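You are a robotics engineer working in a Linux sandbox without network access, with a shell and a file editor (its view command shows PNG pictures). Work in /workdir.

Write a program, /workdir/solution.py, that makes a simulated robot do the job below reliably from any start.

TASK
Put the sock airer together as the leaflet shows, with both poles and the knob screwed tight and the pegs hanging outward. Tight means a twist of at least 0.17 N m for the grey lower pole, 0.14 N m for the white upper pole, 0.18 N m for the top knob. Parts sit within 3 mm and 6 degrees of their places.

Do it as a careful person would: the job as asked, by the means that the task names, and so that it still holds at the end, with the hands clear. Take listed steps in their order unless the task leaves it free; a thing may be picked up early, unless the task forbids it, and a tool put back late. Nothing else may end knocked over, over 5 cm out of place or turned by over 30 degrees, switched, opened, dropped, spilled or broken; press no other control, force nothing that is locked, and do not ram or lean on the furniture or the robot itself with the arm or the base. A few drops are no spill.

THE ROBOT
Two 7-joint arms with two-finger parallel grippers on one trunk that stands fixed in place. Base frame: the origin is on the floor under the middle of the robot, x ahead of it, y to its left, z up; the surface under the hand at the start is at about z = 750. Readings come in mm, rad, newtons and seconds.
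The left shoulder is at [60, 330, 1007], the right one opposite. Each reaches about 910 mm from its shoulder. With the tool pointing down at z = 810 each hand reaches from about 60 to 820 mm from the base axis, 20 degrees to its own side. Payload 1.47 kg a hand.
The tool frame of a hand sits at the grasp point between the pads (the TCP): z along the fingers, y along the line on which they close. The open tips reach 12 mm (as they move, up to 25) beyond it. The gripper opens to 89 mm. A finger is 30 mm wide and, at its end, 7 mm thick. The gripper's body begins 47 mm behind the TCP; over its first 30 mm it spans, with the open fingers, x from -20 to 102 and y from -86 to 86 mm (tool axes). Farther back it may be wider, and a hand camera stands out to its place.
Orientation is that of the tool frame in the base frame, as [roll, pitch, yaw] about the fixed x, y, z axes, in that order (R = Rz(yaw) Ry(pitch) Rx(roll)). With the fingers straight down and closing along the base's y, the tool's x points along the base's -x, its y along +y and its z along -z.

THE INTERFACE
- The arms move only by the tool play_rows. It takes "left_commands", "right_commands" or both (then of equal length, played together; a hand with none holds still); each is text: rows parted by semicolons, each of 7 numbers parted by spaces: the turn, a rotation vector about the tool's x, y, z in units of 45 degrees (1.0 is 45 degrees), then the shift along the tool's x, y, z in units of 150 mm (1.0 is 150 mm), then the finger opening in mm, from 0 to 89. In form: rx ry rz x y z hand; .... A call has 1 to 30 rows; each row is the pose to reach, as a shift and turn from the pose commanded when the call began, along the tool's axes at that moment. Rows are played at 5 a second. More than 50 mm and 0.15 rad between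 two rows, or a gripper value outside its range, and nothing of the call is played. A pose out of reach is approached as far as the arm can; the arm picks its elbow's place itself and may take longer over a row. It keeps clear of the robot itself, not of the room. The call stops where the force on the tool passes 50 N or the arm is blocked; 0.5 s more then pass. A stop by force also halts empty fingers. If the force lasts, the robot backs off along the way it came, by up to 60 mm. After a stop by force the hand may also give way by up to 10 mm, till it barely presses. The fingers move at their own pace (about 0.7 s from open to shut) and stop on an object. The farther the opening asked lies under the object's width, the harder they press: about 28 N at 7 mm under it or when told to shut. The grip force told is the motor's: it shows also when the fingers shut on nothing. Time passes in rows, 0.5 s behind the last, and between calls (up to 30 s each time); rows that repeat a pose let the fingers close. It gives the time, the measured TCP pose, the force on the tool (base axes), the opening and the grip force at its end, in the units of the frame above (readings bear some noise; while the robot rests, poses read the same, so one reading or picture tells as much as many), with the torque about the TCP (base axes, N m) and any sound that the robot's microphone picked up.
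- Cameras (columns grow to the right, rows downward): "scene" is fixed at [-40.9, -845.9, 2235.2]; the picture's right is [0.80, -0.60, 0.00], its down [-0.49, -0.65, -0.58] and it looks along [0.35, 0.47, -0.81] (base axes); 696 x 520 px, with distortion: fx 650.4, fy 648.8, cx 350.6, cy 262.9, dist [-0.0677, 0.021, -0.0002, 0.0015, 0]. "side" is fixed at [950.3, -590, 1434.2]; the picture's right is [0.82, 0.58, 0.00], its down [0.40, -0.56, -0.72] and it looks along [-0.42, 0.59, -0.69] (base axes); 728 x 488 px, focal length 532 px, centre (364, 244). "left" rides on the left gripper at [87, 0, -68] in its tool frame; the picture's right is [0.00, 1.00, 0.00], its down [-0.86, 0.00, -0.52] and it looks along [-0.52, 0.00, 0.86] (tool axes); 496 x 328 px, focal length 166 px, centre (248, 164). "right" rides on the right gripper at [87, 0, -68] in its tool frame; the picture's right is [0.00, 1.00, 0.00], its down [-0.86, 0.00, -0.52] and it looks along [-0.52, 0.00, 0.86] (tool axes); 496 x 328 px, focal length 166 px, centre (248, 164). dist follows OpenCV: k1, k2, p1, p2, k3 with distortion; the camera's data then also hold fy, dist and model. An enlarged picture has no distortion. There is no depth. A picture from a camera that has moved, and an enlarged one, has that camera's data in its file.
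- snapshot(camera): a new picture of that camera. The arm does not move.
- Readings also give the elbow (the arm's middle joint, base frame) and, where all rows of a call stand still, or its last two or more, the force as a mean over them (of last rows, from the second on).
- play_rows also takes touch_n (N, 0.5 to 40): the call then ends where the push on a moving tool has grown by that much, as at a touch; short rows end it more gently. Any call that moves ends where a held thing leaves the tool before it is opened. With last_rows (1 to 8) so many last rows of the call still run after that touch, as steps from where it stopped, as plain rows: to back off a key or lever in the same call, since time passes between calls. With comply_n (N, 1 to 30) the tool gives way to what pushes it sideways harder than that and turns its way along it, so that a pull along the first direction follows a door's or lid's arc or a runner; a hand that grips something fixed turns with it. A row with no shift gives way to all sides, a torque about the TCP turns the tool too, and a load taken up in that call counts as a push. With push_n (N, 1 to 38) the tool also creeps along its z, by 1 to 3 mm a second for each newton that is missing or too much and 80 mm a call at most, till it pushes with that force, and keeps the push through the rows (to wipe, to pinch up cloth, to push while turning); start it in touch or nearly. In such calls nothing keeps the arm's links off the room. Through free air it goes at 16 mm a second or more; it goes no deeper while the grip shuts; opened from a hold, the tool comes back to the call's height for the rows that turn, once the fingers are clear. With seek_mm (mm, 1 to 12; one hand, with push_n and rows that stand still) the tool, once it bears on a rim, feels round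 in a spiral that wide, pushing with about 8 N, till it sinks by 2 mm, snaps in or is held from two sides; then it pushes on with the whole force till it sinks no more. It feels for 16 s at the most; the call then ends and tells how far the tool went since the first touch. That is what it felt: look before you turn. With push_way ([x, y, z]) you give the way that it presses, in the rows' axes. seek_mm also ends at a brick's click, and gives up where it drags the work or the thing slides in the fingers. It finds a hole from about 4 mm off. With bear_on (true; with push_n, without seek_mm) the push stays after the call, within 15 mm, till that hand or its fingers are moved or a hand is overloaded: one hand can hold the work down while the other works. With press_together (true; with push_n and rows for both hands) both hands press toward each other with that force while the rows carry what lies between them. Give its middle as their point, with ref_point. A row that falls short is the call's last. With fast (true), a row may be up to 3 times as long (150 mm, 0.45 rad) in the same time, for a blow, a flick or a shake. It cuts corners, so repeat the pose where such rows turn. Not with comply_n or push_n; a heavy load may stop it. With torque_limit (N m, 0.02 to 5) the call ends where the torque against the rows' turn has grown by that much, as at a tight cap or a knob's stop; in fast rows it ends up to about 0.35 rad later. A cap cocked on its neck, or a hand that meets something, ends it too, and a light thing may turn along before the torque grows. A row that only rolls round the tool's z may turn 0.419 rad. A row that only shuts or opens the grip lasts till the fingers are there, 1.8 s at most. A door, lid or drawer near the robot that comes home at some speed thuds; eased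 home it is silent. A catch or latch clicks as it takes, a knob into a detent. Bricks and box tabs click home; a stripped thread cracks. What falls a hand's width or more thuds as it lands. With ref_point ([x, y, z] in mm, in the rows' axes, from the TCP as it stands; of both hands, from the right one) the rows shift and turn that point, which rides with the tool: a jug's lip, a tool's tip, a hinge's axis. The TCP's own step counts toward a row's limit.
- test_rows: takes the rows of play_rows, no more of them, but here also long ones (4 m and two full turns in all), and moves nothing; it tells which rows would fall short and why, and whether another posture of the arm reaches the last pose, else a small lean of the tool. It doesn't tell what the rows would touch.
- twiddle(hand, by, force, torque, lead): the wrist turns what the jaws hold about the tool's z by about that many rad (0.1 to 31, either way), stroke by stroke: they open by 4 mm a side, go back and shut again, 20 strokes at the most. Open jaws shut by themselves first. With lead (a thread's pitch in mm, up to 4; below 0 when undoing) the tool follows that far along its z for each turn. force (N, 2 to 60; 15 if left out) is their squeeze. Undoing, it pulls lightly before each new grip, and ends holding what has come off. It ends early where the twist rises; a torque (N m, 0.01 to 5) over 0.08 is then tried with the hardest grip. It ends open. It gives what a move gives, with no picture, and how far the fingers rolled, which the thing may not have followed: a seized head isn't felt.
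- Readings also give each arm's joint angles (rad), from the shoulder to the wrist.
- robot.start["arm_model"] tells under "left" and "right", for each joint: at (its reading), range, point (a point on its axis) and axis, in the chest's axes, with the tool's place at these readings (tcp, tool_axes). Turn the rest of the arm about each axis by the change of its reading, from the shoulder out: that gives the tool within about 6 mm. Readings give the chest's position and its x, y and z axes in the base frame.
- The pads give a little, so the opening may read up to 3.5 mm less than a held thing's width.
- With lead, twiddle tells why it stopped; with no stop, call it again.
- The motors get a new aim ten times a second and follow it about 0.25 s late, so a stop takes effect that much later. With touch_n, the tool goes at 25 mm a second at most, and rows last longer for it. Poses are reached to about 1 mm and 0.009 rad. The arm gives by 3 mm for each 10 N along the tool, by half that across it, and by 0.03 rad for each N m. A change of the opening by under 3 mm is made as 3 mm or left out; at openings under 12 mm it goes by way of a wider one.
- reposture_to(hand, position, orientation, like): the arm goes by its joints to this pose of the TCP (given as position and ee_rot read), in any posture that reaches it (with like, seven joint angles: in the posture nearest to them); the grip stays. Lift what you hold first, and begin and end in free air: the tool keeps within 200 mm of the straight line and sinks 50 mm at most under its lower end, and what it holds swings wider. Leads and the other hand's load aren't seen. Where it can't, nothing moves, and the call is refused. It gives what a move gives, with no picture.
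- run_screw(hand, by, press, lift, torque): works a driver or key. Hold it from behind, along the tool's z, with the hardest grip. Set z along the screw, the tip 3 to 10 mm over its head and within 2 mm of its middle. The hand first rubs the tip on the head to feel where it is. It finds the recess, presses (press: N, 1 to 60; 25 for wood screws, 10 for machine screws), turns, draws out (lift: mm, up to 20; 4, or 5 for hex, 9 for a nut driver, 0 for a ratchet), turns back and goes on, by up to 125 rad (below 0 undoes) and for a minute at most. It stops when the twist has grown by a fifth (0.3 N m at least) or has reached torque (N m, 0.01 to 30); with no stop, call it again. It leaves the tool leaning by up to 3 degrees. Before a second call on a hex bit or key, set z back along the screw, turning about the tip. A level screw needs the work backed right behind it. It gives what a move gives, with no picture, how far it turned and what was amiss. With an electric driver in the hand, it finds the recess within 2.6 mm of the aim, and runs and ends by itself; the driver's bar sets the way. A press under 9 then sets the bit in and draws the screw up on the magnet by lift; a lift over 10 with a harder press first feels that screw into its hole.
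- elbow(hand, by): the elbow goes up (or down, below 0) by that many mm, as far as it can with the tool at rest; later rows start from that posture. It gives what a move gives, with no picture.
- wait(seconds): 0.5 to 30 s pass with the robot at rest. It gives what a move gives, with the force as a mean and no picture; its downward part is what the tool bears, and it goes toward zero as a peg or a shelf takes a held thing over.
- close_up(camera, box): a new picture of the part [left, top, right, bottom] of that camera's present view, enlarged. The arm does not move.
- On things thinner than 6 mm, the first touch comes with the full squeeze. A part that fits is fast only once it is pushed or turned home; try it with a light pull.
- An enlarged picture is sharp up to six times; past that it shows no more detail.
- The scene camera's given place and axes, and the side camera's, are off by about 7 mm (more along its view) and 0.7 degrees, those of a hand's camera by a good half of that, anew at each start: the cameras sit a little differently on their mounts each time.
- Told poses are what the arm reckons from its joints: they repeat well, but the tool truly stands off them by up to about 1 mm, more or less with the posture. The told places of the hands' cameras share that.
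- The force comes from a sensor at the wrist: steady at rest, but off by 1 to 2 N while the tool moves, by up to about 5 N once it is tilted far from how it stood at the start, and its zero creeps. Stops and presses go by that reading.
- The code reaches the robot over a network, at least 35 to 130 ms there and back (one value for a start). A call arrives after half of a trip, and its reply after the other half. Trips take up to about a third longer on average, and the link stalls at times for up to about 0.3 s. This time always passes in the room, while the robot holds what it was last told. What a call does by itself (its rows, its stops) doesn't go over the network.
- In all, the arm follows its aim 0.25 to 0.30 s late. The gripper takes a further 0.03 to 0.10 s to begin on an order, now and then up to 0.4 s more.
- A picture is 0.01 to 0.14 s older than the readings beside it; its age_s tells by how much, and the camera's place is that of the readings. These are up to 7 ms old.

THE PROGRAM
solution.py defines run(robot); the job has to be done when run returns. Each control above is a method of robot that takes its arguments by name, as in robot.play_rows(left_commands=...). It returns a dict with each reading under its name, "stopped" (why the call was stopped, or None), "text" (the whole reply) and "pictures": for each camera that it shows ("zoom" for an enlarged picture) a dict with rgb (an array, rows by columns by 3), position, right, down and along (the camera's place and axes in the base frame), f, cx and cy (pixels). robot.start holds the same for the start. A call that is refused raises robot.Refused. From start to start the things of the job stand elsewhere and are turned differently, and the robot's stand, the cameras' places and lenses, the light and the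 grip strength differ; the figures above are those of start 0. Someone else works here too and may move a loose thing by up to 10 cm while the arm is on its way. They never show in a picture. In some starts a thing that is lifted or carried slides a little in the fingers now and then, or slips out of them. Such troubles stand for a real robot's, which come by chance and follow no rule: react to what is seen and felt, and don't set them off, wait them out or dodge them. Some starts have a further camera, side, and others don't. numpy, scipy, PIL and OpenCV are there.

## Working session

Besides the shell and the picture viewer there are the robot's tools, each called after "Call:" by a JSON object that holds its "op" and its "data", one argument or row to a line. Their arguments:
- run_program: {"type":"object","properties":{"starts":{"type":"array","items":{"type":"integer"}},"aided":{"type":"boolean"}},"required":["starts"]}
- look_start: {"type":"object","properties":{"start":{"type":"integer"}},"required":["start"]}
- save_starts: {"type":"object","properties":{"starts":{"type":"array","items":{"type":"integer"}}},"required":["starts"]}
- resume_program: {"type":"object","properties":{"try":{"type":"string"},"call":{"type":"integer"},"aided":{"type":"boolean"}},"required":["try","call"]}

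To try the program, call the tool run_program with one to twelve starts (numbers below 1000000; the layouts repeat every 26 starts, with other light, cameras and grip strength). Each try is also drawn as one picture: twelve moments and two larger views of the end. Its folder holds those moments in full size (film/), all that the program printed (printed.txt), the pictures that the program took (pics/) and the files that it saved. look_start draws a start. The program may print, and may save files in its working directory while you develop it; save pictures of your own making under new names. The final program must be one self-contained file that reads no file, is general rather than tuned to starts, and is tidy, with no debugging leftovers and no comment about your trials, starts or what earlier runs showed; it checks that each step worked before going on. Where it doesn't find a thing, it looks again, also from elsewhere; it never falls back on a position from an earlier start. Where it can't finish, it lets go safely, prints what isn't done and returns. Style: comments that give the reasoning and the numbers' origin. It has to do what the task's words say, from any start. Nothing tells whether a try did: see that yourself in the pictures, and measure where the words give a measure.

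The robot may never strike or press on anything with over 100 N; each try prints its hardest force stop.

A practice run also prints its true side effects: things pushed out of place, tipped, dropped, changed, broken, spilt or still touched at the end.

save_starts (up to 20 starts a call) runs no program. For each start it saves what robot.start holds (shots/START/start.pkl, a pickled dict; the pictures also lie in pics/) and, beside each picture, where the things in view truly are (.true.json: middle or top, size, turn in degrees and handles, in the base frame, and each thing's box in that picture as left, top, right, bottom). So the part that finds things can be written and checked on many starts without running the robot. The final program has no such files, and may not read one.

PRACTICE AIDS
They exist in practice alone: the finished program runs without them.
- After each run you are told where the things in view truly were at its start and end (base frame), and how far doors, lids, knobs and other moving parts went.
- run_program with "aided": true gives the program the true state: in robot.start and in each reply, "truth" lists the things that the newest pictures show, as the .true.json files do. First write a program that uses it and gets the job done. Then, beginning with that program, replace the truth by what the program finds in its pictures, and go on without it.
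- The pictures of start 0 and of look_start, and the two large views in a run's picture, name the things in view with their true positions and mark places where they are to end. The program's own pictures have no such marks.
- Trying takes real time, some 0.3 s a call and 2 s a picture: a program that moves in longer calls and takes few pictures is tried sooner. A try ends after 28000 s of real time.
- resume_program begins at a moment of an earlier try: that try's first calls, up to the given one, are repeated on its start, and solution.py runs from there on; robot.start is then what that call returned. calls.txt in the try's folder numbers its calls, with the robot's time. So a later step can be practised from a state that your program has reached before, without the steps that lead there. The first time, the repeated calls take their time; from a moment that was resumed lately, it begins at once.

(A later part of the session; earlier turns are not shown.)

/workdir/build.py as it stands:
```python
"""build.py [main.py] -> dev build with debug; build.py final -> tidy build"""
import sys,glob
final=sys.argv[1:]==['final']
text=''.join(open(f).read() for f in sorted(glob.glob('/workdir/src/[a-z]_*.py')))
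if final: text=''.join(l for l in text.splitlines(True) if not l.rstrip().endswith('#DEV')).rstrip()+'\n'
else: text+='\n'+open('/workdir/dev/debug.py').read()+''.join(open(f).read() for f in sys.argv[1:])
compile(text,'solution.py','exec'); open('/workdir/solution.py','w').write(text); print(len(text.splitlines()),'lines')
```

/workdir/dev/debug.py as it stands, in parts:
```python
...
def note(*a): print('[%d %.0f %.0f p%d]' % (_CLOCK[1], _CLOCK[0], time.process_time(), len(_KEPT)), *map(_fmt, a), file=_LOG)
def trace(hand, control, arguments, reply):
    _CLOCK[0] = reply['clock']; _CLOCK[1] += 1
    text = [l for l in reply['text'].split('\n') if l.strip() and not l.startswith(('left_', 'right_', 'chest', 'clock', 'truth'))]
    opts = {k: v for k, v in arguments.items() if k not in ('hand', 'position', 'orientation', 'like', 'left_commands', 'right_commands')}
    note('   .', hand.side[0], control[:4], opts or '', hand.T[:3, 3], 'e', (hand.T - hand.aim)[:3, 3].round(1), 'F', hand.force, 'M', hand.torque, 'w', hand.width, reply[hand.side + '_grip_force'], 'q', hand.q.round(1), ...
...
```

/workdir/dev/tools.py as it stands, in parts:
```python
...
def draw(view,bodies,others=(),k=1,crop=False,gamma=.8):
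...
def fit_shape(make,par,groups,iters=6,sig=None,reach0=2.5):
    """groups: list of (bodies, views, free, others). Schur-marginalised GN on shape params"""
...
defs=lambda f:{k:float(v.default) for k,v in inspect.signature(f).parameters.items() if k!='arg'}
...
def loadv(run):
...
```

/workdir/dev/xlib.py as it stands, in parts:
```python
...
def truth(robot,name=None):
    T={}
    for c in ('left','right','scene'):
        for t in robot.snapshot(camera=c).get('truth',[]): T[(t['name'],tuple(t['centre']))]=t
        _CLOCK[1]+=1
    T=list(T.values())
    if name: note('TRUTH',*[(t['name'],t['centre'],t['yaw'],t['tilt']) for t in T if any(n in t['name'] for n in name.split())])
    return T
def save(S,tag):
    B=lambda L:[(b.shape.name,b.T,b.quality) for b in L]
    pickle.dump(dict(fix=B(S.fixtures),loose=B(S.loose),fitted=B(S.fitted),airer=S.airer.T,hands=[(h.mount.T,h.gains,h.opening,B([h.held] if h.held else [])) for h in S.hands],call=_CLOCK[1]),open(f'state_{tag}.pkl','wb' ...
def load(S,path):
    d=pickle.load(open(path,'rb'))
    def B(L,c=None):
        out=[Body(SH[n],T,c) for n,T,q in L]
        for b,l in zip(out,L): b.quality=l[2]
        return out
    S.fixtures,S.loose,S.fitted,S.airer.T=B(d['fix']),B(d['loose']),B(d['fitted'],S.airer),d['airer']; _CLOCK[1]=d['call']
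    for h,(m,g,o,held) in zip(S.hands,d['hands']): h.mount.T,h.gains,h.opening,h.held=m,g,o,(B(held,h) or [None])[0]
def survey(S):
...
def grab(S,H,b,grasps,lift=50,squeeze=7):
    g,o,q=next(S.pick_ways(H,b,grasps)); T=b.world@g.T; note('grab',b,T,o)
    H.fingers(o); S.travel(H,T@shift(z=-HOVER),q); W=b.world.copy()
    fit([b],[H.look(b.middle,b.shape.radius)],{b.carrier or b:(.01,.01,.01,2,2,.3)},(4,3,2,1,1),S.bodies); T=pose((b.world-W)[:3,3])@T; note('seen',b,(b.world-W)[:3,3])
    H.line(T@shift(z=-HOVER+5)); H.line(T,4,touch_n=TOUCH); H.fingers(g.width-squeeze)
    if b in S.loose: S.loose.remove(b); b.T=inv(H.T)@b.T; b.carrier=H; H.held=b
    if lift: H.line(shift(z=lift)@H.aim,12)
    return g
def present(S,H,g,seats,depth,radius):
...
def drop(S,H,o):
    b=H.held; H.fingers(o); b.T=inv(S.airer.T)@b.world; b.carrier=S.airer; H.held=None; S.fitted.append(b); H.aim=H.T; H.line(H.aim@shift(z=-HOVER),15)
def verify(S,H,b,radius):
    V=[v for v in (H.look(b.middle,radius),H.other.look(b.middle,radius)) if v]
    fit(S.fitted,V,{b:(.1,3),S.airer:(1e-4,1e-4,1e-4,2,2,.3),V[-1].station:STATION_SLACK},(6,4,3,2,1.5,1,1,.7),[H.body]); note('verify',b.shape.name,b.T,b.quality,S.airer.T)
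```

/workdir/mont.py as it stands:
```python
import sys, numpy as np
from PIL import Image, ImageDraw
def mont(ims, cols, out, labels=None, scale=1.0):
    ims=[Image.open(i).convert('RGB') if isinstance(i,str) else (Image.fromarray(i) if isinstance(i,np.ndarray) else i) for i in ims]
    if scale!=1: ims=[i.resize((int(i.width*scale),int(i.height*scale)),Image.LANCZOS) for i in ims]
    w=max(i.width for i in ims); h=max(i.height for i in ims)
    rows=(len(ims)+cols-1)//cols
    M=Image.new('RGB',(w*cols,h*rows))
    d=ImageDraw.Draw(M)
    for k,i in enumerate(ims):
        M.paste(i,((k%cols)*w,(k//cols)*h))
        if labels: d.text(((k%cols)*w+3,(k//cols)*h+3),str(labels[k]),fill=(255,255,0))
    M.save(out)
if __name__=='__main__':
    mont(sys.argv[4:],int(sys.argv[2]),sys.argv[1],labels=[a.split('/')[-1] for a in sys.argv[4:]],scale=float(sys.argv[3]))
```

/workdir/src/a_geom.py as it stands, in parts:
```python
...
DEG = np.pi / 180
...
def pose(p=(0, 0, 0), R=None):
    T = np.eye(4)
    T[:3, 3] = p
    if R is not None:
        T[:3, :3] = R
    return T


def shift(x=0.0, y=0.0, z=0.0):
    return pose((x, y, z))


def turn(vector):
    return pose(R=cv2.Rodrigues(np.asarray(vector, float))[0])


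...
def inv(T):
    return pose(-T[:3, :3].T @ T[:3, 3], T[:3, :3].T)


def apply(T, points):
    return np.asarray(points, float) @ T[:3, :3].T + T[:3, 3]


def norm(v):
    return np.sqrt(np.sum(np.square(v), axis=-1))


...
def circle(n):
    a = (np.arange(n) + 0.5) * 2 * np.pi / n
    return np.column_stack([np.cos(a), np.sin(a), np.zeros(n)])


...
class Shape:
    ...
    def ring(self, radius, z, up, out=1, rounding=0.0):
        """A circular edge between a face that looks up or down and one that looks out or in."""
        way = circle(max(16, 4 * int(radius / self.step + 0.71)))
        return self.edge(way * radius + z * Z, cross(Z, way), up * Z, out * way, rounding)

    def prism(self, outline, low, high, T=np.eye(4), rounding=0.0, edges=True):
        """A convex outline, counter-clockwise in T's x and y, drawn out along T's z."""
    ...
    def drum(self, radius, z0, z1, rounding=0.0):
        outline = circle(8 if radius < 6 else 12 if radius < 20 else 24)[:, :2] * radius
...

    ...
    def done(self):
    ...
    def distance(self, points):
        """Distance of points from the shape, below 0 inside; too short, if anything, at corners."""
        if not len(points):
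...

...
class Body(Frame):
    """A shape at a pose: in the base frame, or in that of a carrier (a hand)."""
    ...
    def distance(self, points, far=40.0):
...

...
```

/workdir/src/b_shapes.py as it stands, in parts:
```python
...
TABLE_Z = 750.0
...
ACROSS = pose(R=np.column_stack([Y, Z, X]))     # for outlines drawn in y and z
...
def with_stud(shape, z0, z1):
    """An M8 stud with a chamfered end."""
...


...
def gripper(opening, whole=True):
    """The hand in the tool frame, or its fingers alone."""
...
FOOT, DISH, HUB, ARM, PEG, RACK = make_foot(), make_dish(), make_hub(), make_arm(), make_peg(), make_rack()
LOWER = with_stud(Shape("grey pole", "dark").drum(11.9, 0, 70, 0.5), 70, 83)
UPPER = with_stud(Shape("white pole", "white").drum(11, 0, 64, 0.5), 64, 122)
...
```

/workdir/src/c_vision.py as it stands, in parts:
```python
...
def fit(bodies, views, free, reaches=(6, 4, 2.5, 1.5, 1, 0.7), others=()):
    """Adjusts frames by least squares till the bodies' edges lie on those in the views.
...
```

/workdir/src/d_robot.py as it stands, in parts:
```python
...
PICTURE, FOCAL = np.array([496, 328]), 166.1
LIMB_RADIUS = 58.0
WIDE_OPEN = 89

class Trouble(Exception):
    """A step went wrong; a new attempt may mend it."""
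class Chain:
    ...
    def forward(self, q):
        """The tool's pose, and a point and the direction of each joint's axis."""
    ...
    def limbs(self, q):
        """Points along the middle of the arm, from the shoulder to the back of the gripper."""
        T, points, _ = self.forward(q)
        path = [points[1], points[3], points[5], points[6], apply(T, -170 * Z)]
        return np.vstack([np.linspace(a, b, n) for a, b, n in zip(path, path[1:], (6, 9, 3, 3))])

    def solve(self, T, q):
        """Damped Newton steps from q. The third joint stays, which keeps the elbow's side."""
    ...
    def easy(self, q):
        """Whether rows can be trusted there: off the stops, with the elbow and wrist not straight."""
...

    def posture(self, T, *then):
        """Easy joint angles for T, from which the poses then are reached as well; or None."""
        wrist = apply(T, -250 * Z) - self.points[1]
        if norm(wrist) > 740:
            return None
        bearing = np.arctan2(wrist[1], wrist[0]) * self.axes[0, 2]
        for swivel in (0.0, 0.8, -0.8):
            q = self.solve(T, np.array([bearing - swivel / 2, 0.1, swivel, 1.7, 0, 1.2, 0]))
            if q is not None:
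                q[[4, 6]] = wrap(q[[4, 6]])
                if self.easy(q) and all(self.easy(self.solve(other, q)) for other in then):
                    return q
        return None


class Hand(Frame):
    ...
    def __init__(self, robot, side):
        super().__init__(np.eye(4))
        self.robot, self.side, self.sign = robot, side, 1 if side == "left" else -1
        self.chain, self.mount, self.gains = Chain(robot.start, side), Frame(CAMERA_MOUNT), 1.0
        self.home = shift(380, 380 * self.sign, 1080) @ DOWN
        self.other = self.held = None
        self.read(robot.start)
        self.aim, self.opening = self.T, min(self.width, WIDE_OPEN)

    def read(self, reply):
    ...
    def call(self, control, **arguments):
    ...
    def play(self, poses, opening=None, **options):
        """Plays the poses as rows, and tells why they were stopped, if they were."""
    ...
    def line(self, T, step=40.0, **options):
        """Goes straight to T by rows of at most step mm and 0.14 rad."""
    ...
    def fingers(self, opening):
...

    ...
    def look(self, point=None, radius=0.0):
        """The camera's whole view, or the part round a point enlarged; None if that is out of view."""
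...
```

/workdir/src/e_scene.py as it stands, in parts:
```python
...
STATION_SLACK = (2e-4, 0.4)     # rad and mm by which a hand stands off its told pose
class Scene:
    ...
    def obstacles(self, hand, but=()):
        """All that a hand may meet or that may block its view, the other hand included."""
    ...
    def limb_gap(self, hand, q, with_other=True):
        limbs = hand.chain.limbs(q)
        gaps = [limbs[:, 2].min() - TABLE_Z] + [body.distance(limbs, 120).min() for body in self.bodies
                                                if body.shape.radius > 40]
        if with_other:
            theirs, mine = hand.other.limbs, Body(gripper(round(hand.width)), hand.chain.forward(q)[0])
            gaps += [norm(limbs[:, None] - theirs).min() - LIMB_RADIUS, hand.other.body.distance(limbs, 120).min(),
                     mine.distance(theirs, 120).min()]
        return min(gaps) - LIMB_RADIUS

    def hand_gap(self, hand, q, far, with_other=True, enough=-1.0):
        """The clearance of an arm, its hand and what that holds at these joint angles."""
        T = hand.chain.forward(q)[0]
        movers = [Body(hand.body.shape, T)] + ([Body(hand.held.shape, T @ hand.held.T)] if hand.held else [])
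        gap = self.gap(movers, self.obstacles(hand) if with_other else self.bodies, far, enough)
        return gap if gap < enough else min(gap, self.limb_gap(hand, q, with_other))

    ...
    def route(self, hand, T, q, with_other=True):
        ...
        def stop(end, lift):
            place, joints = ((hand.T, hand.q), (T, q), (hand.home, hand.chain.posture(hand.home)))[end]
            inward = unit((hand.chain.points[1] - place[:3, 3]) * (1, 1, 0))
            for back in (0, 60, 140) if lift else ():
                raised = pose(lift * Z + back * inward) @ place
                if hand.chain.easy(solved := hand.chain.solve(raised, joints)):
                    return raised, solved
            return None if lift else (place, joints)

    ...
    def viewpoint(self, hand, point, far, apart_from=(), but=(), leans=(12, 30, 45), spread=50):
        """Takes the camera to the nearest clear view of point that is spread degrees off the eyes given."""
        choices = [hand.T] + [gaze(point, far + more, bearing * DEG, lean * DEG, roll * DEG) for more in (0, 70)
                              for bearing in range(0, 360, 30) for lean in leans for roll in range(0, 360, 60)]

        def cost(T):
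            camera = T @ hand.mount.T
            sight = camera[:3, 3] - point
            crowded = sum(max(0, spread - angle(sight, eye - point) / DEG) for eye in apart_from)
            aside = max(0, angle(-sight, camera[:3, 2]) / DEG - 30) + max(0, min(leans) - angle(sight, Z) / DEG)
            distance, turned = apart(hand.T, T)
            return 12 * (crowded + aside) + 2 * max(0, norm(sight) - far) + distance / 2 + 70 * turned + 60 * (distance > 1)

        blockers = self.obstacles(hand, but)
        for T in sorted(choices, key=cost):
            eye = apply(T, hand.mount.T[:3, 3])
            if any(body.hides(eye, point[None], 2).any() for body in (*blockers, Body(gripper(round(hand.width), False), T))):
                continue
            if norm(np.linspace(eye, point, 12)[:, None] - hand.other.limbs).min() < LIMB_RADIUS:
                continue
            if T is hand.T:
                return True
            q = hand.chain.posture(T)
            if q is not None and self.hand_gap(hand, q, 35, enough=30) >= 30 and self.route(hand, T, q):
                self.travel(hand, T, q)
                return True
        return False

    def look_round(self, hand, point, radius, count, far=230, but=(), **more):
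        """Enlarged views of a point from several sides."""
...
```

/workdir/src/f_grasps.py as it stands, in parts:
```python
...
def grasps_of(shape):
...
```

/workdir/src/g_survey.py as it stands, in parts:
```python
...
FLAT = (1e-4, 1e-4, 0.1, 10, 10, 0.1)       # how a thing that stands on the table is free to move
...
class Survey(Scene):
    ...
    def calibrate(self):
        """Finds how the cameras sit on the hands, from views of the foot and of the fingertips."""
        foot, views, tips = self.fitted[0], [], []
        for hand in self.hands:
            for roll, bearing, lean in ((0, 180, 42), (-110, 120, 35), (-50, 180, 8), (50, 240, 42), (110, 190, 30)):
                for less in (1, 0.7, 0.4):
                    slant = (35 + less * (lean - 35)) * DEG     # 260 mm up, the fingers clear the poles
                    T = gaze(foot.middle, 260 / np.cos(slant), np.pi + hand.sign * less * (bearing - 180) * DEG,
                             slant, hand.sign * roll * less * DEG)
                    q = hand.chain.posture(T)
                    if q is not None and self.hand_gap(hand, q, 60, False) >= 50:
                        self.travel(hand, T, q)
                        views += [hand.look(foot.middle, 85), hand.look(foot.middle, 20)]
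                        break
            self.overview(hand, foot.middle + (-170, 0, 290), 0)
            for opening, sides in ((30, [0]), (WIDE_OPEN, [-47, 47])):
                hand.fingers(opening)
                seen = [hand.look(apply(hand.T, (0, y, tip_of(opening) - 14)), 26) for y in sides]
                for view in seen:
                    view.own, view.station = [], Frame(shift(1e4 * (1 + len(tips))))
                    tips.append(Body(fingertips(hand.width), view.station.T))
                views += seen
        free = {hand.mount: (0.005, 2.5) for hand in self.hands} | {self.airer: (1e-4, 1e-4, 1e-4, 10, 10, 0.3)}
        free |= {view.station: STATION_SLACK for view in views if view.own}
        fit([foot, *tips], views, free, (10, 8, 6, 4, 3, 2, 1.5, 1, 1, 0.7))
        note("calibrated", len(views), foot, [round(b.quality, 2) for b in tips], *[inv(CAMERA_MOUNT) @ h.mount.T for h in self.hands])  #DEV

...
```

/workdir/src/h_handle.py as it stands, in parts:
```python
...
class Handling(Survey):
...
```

View /workdir/pics/a.png

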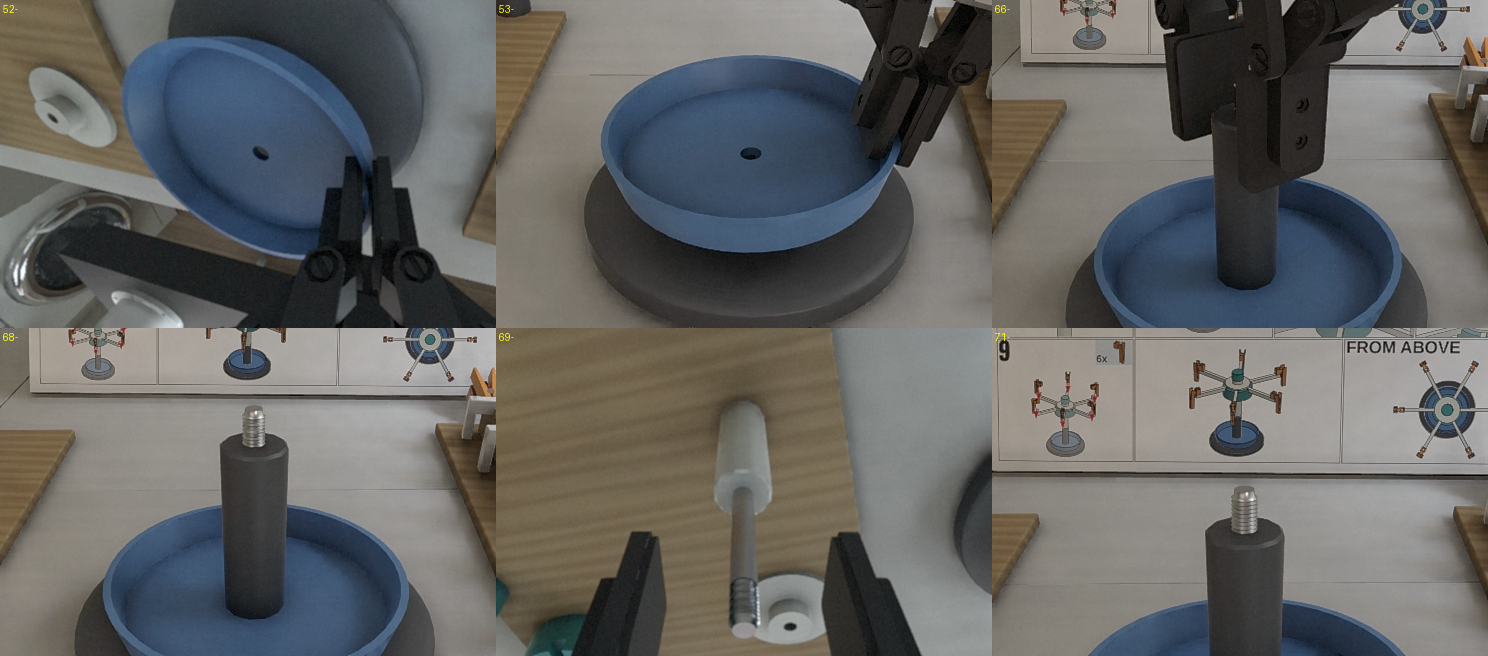

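```bash
cd /workdir && python - <<'E'
s=open('src/d_robot.py').read()
s=s.replace('''LIMB_RADIUS = 58.0
''','''# Balls that enclose an arm: column, shoulder, upper arm, elbow, forearm, wrist, flange.
LIMB_RADII = np.array([75, 75, 110, 85, 75, 80, 115, 85, 75, 65, 65, 65, 70, 85, 65, 55, 50])
''')
s=s.replace('''        """Points along the middle of the arm, from the shoulder to the back of the gripper."""
        T, points, _ = self.forward(q)
        path = [points[1], points[3], points[5], points[6], apply(T, -170 * Z)]
        return np.vstack([np.linspace(a, b, n) for a, b, n in zip(path, path[1:], (6, 9, 3, 3))])
''','''        """The middles of the balls that enclose the arm."""
        T, points, axes = self.forward(q)
        shoulder, upper, elbow, wrist = points[[1, 2, 3, 5]]
        fore = wrist + axes[4] * (axes[4] @ (elbow - wrist))
        return np.vstack([shoulder - np.outer((180, 90), Z), shoulder + np.outer((0, 0.35, 0.6, 0.85), upper - shoulder),
                          elbow, fore + np.outer(np.arange(7) / 6, wrist - fore), apply(T, np.outer((-260, -205, -160), Z))])
''')
s=s.replace("def posture(self, T, *then):","def posture(self, T, *then, swivels=(0.0, 0.8, -0.8)):").replace("for swivel in (0.0, 0.8, -0.8):","for swivel in swivels:")
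open('src/d_robot.py','w').write(s)
s=open('src/e_scene.py').read()
a=s.index("        limbs = hand.chain.limbs(q)\n"); b=s.index("    def hand_gap")
s=s[:a]+'''        limbs = hand.chain.limbs(q)
        large = [body for body in self.bodies if body.shape.radius > 40] + [hand.other.body] * with_other
        gaps = [limbs[:, 2] - TABLE_Z + 1e3 * (limbs[:, 0] < 200)] + [body.distance(limbs, 200) for body in large]
        if with_other:
            theirs, mine = hand.other.limbs, Body(hand.body.shape, hand.chain.forward(q)[0])
            gaps += [(norm(limbs[:, None] - theirs) - LIMB_RADII).min(1), mine.distance(theirs, 200)]
        return (np.min(gaps, 0) - LIMB_RADII).min()

'''+s[b:]
s=s.replace('''                if hand.chain.easy(solved := hand.chain.solve(raised, joints)):
                    return raised, solved
''','''                for solved in (hand.chain.solve(raised, joints), hand.chain.posture(raised)):
                    if hand.chain.easy(solved):
                        return raised, solved
''')
s=s.replace("if norm(np.linspace(eye, point, 12)[:, None] - hand.other.limbs).min() < LIMB_RADIUS:","if (norm(np.linspace(eye, point, 12)[:, None] - hand.other.limbs) < LIMB_RADII).any():")
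s=s.replace("        blockers = self.obstacles(hand, but)\n","        blockers = [body for body in self.obstacles(hand, but) if body.distance(point[None])[0] > 6 or body is hand.other.body]\n")
s=s.replace("            q = hand.chain.posture(T)\n            if q is not None and self.hand_gap(hand, q, 35, enough","            q = hand.chain.posture(T, swivels=[0.0])\n            if q is not None and self.hand_gap(hand, q, 35, enough")
s=s.replace('''            return 12 * (crowded + aside) + 2 * max(0, norm(sight) - far) + distance / 2 + 70 * turned + 60 * (distance > 1)
''','''            across = max(0, 90 - hand.sign * apply(T, -250 * Z)[1])       # the wrist, on the other arm's side
            return (12 * (crowded + aside) + 2 * max(0, norm(sight) - far) + 3 * across
                    + distance / 2 + 70 * turned + 60 * (distance > 1))
''')
open('src/e_scene.py','w').write(s)
s=open('src/g_survey.py').read()
s=s.replace("q = hand.chain.posture(T)\n                    if q is not None and self.hand_gap(hand, q, 60, False) >= 50:","q = hand.chain.posture(T, swivels=[0.0])\n                    if q is not None and self.hand_gap(hand, q, 50, False) >= 40:")
open('src/g_survey.py','w').write(s)
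s=open('dev/debug.py').read()
s=s.replace("'clock', 'truth'))]","'clock', 'truth', 'hardest', 'stops so')) and 'joints allow' not in l]\n    text = [l.split('; the commanded')[0] for l in text]")
open('dev/debug.py','w').write(s)
E
cat > dev/x3.py <<'E'
def run(robot):
    global _SCENE
    S=_SCENE=Handling(robot); L,R=S.hands
    if robot.start['clock']>5: load(S,'/workdir/runs/008_start1/state_survey.pkl')
    else: survey(S)
    get=lambda sh:[b for b in S.loose if b.shape is sh][0]
    foot=S.fitted[0]; H=L if S.airer.T[1,3]>0 else R
    grab(S,H,foot,grasps_of(FOOT),0)
    D=shift(x=510-S.airer.T[0,3]); H.line(D@H.aim,12); S.airer.T=pose((D@S.airer.T)[:3,3]+(8,0,0)); H.line(H.T)
    H.fingers(30); H.line(H.aim@shift(z=-60))
    V=S.look_round(H,foot.middle,85,2); fit([foot],V,{S.airer:FLAT},(12,9,6,4,2,1,1)); note(foot); truth(robot,'foot'); save(S,'foot')
    Ys=lambda z:[shift(z=z)@turn(a*DEG*Z) for a in range(0,360,20)]
    def slide(sh,z,d,rad):
        b=get(sh); g=grab(S,L,b,grasps_of(sh)); T,o=present(S,L,g,Ys(z),d,rad); save(S,sh.name[:4]+'0')
        if L.line(shift(z=d-5)@T,1,touch_n=4) or L.line(shift(z=-3)@T,2,touch_n=4): pass
        note('over',(L.T-T)[:3,3])
        if L.T[2,3]>T[2,3]+3: L.play([L.aim]*2,push_n=8,seek_mm=3,push_way=(-L.T[2,:3]).tolist()); note('over',(L.T-T)[:3,3])
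        drop(S,L,o); verify(S,L,b,rad); truth(robot,'foot dish hub'); save(S,sh.name[:4])
    slide(DISH,14,20,70)
    for sh,z,d,tq in ((LOWER,17.5,16.5,.22),(UPPER,87.5,13,.19)):
        b=get(sh); g=grab(S,L,b,[g for g in grasps_of(sh) if g.final],0)
        for k in (2,3,4,6,10,25): L.line(shift(z=k)@L.aim,3)
        T,o=present(S,L,g,Ys(z),d,45); save(S,sh.name[:4]+'0')
        L.line(shift(z=-1)@T,1,touch_n=4); note('over',(L.T-T)[:3,3])
        L.play([L.aim]*5,push_n=5); note('over',(L.T-T)[:3,3]); R.look(b.middle,55)
        for k in range(8):
            r=L.call('twiddle',hand='left',by=6.28,force=20,torque=tq,lead=1.25); L.opening=L.width; note('over',(L.T-T)[:3,3])
            c=Body(sh,inv(S.airer.T)@b.world,S.airer); S.fitted.append(c); verify(S,L,c,55); S.fitted.pop()
            if r['stopped']: break
        drop(S,L,o); L.line(shift(z=40)@L.aim); verify(S,L,b,60); truth(robot,'foot dish pole'); save(S,sh.name[:4])
    slide(HUB,151.5,58,50)
E
python build.py dev/xlib.py dev/x3.py; python dev/mock.py 1
```

```text
1351 linesTraceback (most recent call last):
  File "/workdir/dev/mock.py", line 107, in <module>
    M=Mock(pickle.load(open('/workdir/shots/0/start.pkl','rb')),B); runpy.run_path('/workdir/solution.py')['run'](M); print('mock',n,'done: clock %.0f calls %d cpu %.0f'%(M.clock,M.n,time.process_time()))
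                                                                    ~~~~~~~~~~~~~~~~~~~~~~~~~~~~~~~~~~~~~~~~~~~~~^^^
  File "/workdir/solution.py", line 1325, in run
    else: survey(S)
          ~~~~~~^^^
  File "/workdir/solution.py", line 1285, in survey
    S.calibrate()
    ~~~~~~~~~~~^^
  File "/workdir/solution.py", line 1167, in calibrate
    self.travel(hand, T, q)
    ~~~~~~~~~~~^^^^^^^^^^^^
  File "/workdir/solution.py", line 992, in travel
    raise Trouble(f"no clear way for the {hand.side} hand")
<run_path>.Trouble: no clear way for the left hand
```

```bash
cd /workdir && python - <<'E'
s=open('src/e_scene.py').read()
s=s.replace('''            raise Trouble(f"no clear way''','''            note("no way", hand.T, hand.q, self.hand_gap(hand, hand.q, 25), self.limb_gap(hand, hand.q), T, q, self.hand_gap(hand, q, 25), self.limb_gap(hand, q))  #DEV
            raise Trouble(f"no clear way''')
open('src/e_scene.py','w').write(s)
E
python build.py dev/xlib.py dev/x3.py; python dev/mock.py 1 2>&1 | tail -1; tail -3 /tmp/mock_1/log.txt
```

```text
1352 lines
<run_path>.Trouble: no clear way for the left hand
[15 32 3 p6]    . l repo  [ 580.9  119.3 1104. ] e [-0. -0. -0.] F [0. 0. 0.] M [0. 0. 0.] w 89.00 0 q [ 0.2 -0.1  0.   2.1  1.3  0.8 -2.1]
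[16 34 3 p6]    . l repo  [580.9 119.3 924. ] e [-0. -0. -0.] F [0. 0. 0.] M [0. 0. 0.] w 89.00 0 q [ 0.2  0.2  0.   2.3  1.7  0.8 -2.7]
[18 34 3 p8] no way T([580.9 119.3 924. ] [103.5 -91.9  79.4]) [ 0.17  0.16  0.    2.26  1.73  0.78 -2.69] 25 85.00 T([ 538.99 -115.2   922.85] [-124.1  -37.3  -85.9]) [ 1.11  0.89  0.    1.22 -1.18  1.56  2.06] -4.00 -4.00
```

```bash
cd /workdir && sed -i 's/shift(380, 380 \* self.sign, 1080) @ DOWN/shift(350, 440 * self.sign, 1080) @ turn(0.3 * self.sign * Z) @ DOWN/' src/d_robot.py && sed -i 's/((0, 180, 42), (-110, 120, 35), (-50, 180, 8), (50, 240, 42), (110, 190, 30))/((0, 180, 42), (-100, 130, 35), (-50, 180, 8), (30, 110, 42), (110, 190, 25))/' src/g_survey.py && python build.py dev/xlib.py dev/x3.py; (python dev/mock.py 1 2>&1 | tail -3) & python dev/mock.py 10 2>&1 | tail -3; wait
```

```text
1352 lines
    g,o,q=next(S.pick_ways(H,b,grasps)); T=b.world@g.T; note('grab',b,T,o)
          ~~~~^^^^^^^^^^^^^^^^^^^^^^^^^
StopIteration
mock 1 done: clock 665 calls 271 cpu 27
```

Call:
{"op": "resume_program", "data": {
  "try": "008_start1",
  "call": 89,
  "aided": true
}}

```text
start 1: the program ran to its end; ended at 536 s after 173 calls; force stops 0; side effects: none; picture: runs/009_start1/film.png
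truly, at the start (base frame, mm): airer foot middle [677.0, 2.0, 767.0], turned -16.0 degrees; drip dish middle [693.0, 289.0, 767.0], turned 161.0 degrees; slotted hub middle [470.0, 336.0, 772.0], turned -7.0 degrees; lock disc middle [479.0, 185.0, 766.0], turned 14.0 degrees; airer arm middle [455.0, -177.0, 781.0], turned -95.0 degrees; hanging peg middle [481.0, -379.0, 761.0], turned 146.0 degrees; airer arm middle [505.0, -181.0, 781.0], turned -95.0 degrees; hanging peg middle [552.0, -399.0, 756.0], turned 106.0 degrees; airer arm middle [555.0, -185.0, 781.0], turned -95.0 degrees; hanging peg middle [407.0, -250.0, 762.0], turned -98.0 degrees; airer arm middle [605.0, -189.0, 781.0], turned -95.0 degrees; hanging peg middle [608.0, -385.0, 761.0], turned 59.0 degrees; airer arm middle [655.0, -194.0, 781.0], turned -95.0 degrees; hanging peg middle [740.0, -262.0, 762.0], turned -46.0 degrees; airer arm middle [701.0, -197.0, 781.0], turned -102.0 degrees; hanging peg middle [774.0, -181.0, 758.0], turned 179.0 degrees
truly, at the end (base frame, mm): airer foot middle [565.0, -2.0, 767.0], turned -12.0 degrees; drip dish middle [481.0, -3.0, 772.0], turned -176.0 degrees; slotted hub middle [463.0, 86.0, 779.0], turned -24.0 degrees; lock disc middle [479.0, 185.0, 766.0], turned 14.0 degrees; airer arm middle [455.0, -177.0, 781.0], turned -95.0 degrees; hanging peg middle [481.0, -379.0, 761.0], turned 146.0 degrees; airer arm middle [505.0, -181.0, 781.0], turned -95.0 degrees; hanging peg middle [552.0, -399.0, 756.0], turned 106.0 degrees; airer arm middle [555.0, -185.0, 781.0], turned -95.0 degrees; hanging peg middle [407.0, -250.0, 762.0], turned -98.0 degrees; airer arm middle [605.0, -189.0, 781.0], turned -95.0 degrees; hanging peg middle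 [608.0, -385.0, 761.0], turned 59.0 degrees; airer arm middle [655.0, -194.0, 781.0], turned -95.0 degrees; hanging peg middle [740.0, -262.0, 762.0], turned -46.0 degrees; airer arm middle [701.0, -197.0, 781.0], turned -102.0 degrees; hanging peg middle [774.0, -181.0, 758.0], turned 179.0 degrees
```

```bash
cd /workdir && ./lg 009_start1 'grab <foot' 'SAVED foot' | sed -n '7,30p'; ./lg 009_start1 'grab <white' 'SAVED whit0' | sed -n '6,16p'
```

```text
95 p1 . l play {'touch_n': 6.0} [676.6 2.3 790.8] e [-0.5 -0.3 -0.] F [0.3 0. 0.6] M [-0.02 0.04 0.01] w 32.40 0.10
96 p1 . l play [676.9 2.8 791.2] e [-0.2 0.2 0.4] F [0.9 1.5 0.9] M [-0.01 0.04 0.01] w 7.20 27.90
97 p1 . l play [521.2 3.1 790.4] e [0. 0. 0.] F [0.2 0. -0.2] M [0. 0.03 0.] w 0.00 21.90 stopped in row 14 (left hand): the held thing left the tool
98 p1 . l play [521.6 3. 790.6] e [0.4 -0.1 0.2] F [0.3 -0.1 0.] M [0.01 0.04 0.] w 0.00 21.90
99 p1 . l play [521.6 3. 790.9] e [0.4 -0.1 0.5] F [0.2 -0.3 0.4] M [0.02 0.03 0.01] w 30.00 0.00
100 p1 . l play [520.6 3.7 850.2] e [-0.5 0.5 -0.2] F [0. 0.2 -0.5] M [-0.03 -0.01 0.] w 30.00 0.00
101 p1 . l repo [522.3 22.5 898.2] e [0.3 -0.4 0.1] F [0. 0. -0.2] M [0. -0.01 0.] w 30.00 0.00
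103 p2 . l repo [414.1 36.8 842.9] e [0. 0.3 0.2] F [0.2 0.5 -0.1] M [-0.02 -0.01 -0.05] w 30.00 0.10
104 p3 <foot [517.5 2.6 750.] tilt0.0 yaw-0.0 q0.09>
107 p3 TRUTH ('airer foot', [565.0, -2.0, 767.0], -12.0, 0)
107 p3 SAVED foot
202 p33 seen <white pole [620.3 180.3 759.4] tilt0.1 yaw0.0 q0.95> [1.01 -0.12 -0.08]
203 p33 . l play [620.4 179.4 877.] e [-0.3 -0.6 -0.5] F [0.1 0.1 0.1] M [-0.03 0.03 0.02] w 44.80 0.00
204 p33 . l play {'touch_n': 6.0} [620.2 180. 837.1] e [-0.3 -0.1 -0.4] F [0.4 -0.1 0.1] M [0. 0.06 0.03] w 44.80 0.00
205 p33 . l play [620.2 180. 837.3] e [-0.3 -0.1 -0.2] F [0.3 0.2 0.3] M [-0.03 0.05 0.03] w 21.20 24.20
206 p33 . l play [620.1 180.2 839.2] e [-0.4 0.1 -0.3] F [0.3 0. -0.7] M [-0.01 0.05 0.03] w 21.20 24.80
207 p33 . l play [620.3 180. 842.2] e [-0.2 -0.1 -0.3] F [0.3 0. -0.7] M [-0.02 0.05 0.02] w 21.20 24.60
208 p33 . l play [620.4 179.9 846.5] e [-0.1 -0.2 -0.] F [0.2 0.1 -0.6] M [-0.03 0.02 0.03] w 21.20 24.20
209 p33 . l play [620.4 179.9 852.6] e [-0.1 -0.2 0.1] F [0.2 0.3 -0.8] M [-0.06 0.03 0.02] w 21.20 24.60
210 p33 . l play [620.4 180. 862.2] e [-0.1 -0.1 -0.3] F [0.2 0.2 -0.8] M [-0.04 0.03 0.02] w 21.20 24.50
211 p33 . l play [620.6 179.9 887.4] e [0.1 -0.2 -0.1] F [0.3 0.1 -0.9] M [-0.03 0.03 0.03] w 21.20 24.70
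212 p33 . l repo [512.1 0.8 1009.] e [-0.1 0.4 0.1] F [0.2 0.1 -0.6] M [-0.03 0.03 0.03] w 21.20 24.40
```

```bash
cd /workdir && cat > /tmp/v.py <<'E'
exec(open('/workdir/dev/tools.py').read())
def dish(arg,rb=56.5,ro=61.05,ri=57.9,h=18,t=3.5,rh=4.35,rho=.5,rf=53.5):
    s = Shape("dish", "blue", 3).prism(circle(24)[:, :2] * 56, 0, 2, edges=False)
    for k in range(18): s.prism([(54, 0), (55.5, 0), (59.8, 17), (58, 17)], -10, 10, turn(Z * k * 20 * DEG) @ ACROSS, edges=False)
    return s.ring(rb, 0, -1,1,rho).ring(ro, h, 1).ring(ri, h, 1, -1).ring(rh, t, 1, -1).done()
def pole(arg,r=11.9,h=70,top=83,rho=.8): return with_stud(Shape('p','dark').drum(r,0,h,rho),h,top)
def pole2(arg,r=11,h=64,top=122,rho=.8): return with_stud(Shape('p','white').drum(r,0,h,rho),h,top)
import re
G={}
for run in ('008_start1','009_start1'):
    V=loadv(run)
    for l in open(f'runs/{run}/log.txt'):
        if 'inhand' in l:
            n=int(re.search(r' p(\d+)\]',l)[1]); vs=[V[i]() for i in (n-3,n-2,n-1)]; b=vs[-1].state[-1]; b.arg=0
            fr={b:(.1,.1,1e-4,3,3,3),**{v.station:STATION_SLACK for v in vs[1:]}}
            fit([b],vs,fr,others=[vs[-1].other]); print(run,n,b.shape.name,b.quality)
            if b.quality>.7: G.setdefault(b.shape.name,[]).append(([b],vs,fr,[vs[-1].other]))
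for n,mk in (('dish',dish),('grey pole',pole),('white pole',pole2)): fit_shape(mk,defs(mk),G[n],iters=9,reach0=3,sig=dict(h=6,top=6,rho=1))
mont.mont([draw(g[1][1],g[0],g[3]) for g in (G['dish'][0],G['grey pole'][-1],G['white pole'][0])]+[V[n-k]().rgb for n in [len(V)-2] for k in (3,2,1)],3,'pics/a.png')
E
python /tmp/v.py
```

```text
008_start1 55 dish 0.9180327868852459
008_start1 61 grey pole 0.8934707903780068
008_start1 73 white pole 0.5288461538461539
009_start1 7 dish 0.8893805309734513
009_start1 13 grey pole 0.8826446280991737
009_start1 36 white pole 0.9416058394160584
009_start1 45 hub 0.9698189134808853
med res 0.044 rb=56.33(0.23), ro=61.14(0.16), ri=58.03(0.16), h=18.30(0.33), t=4.30(0.36), rh=4.39(0.15), rho=0.60(0.77), rf=53.50(1.50)
med res 0.064 r=12.17(0.05), h=70.46(0.74), top=83.00(6.00), rho=0.73(0.77)
med res 0.026 r=10.85(0.05), h=64.00(6.00), top=122.00(6.00), rho=0.56(0.77)
```

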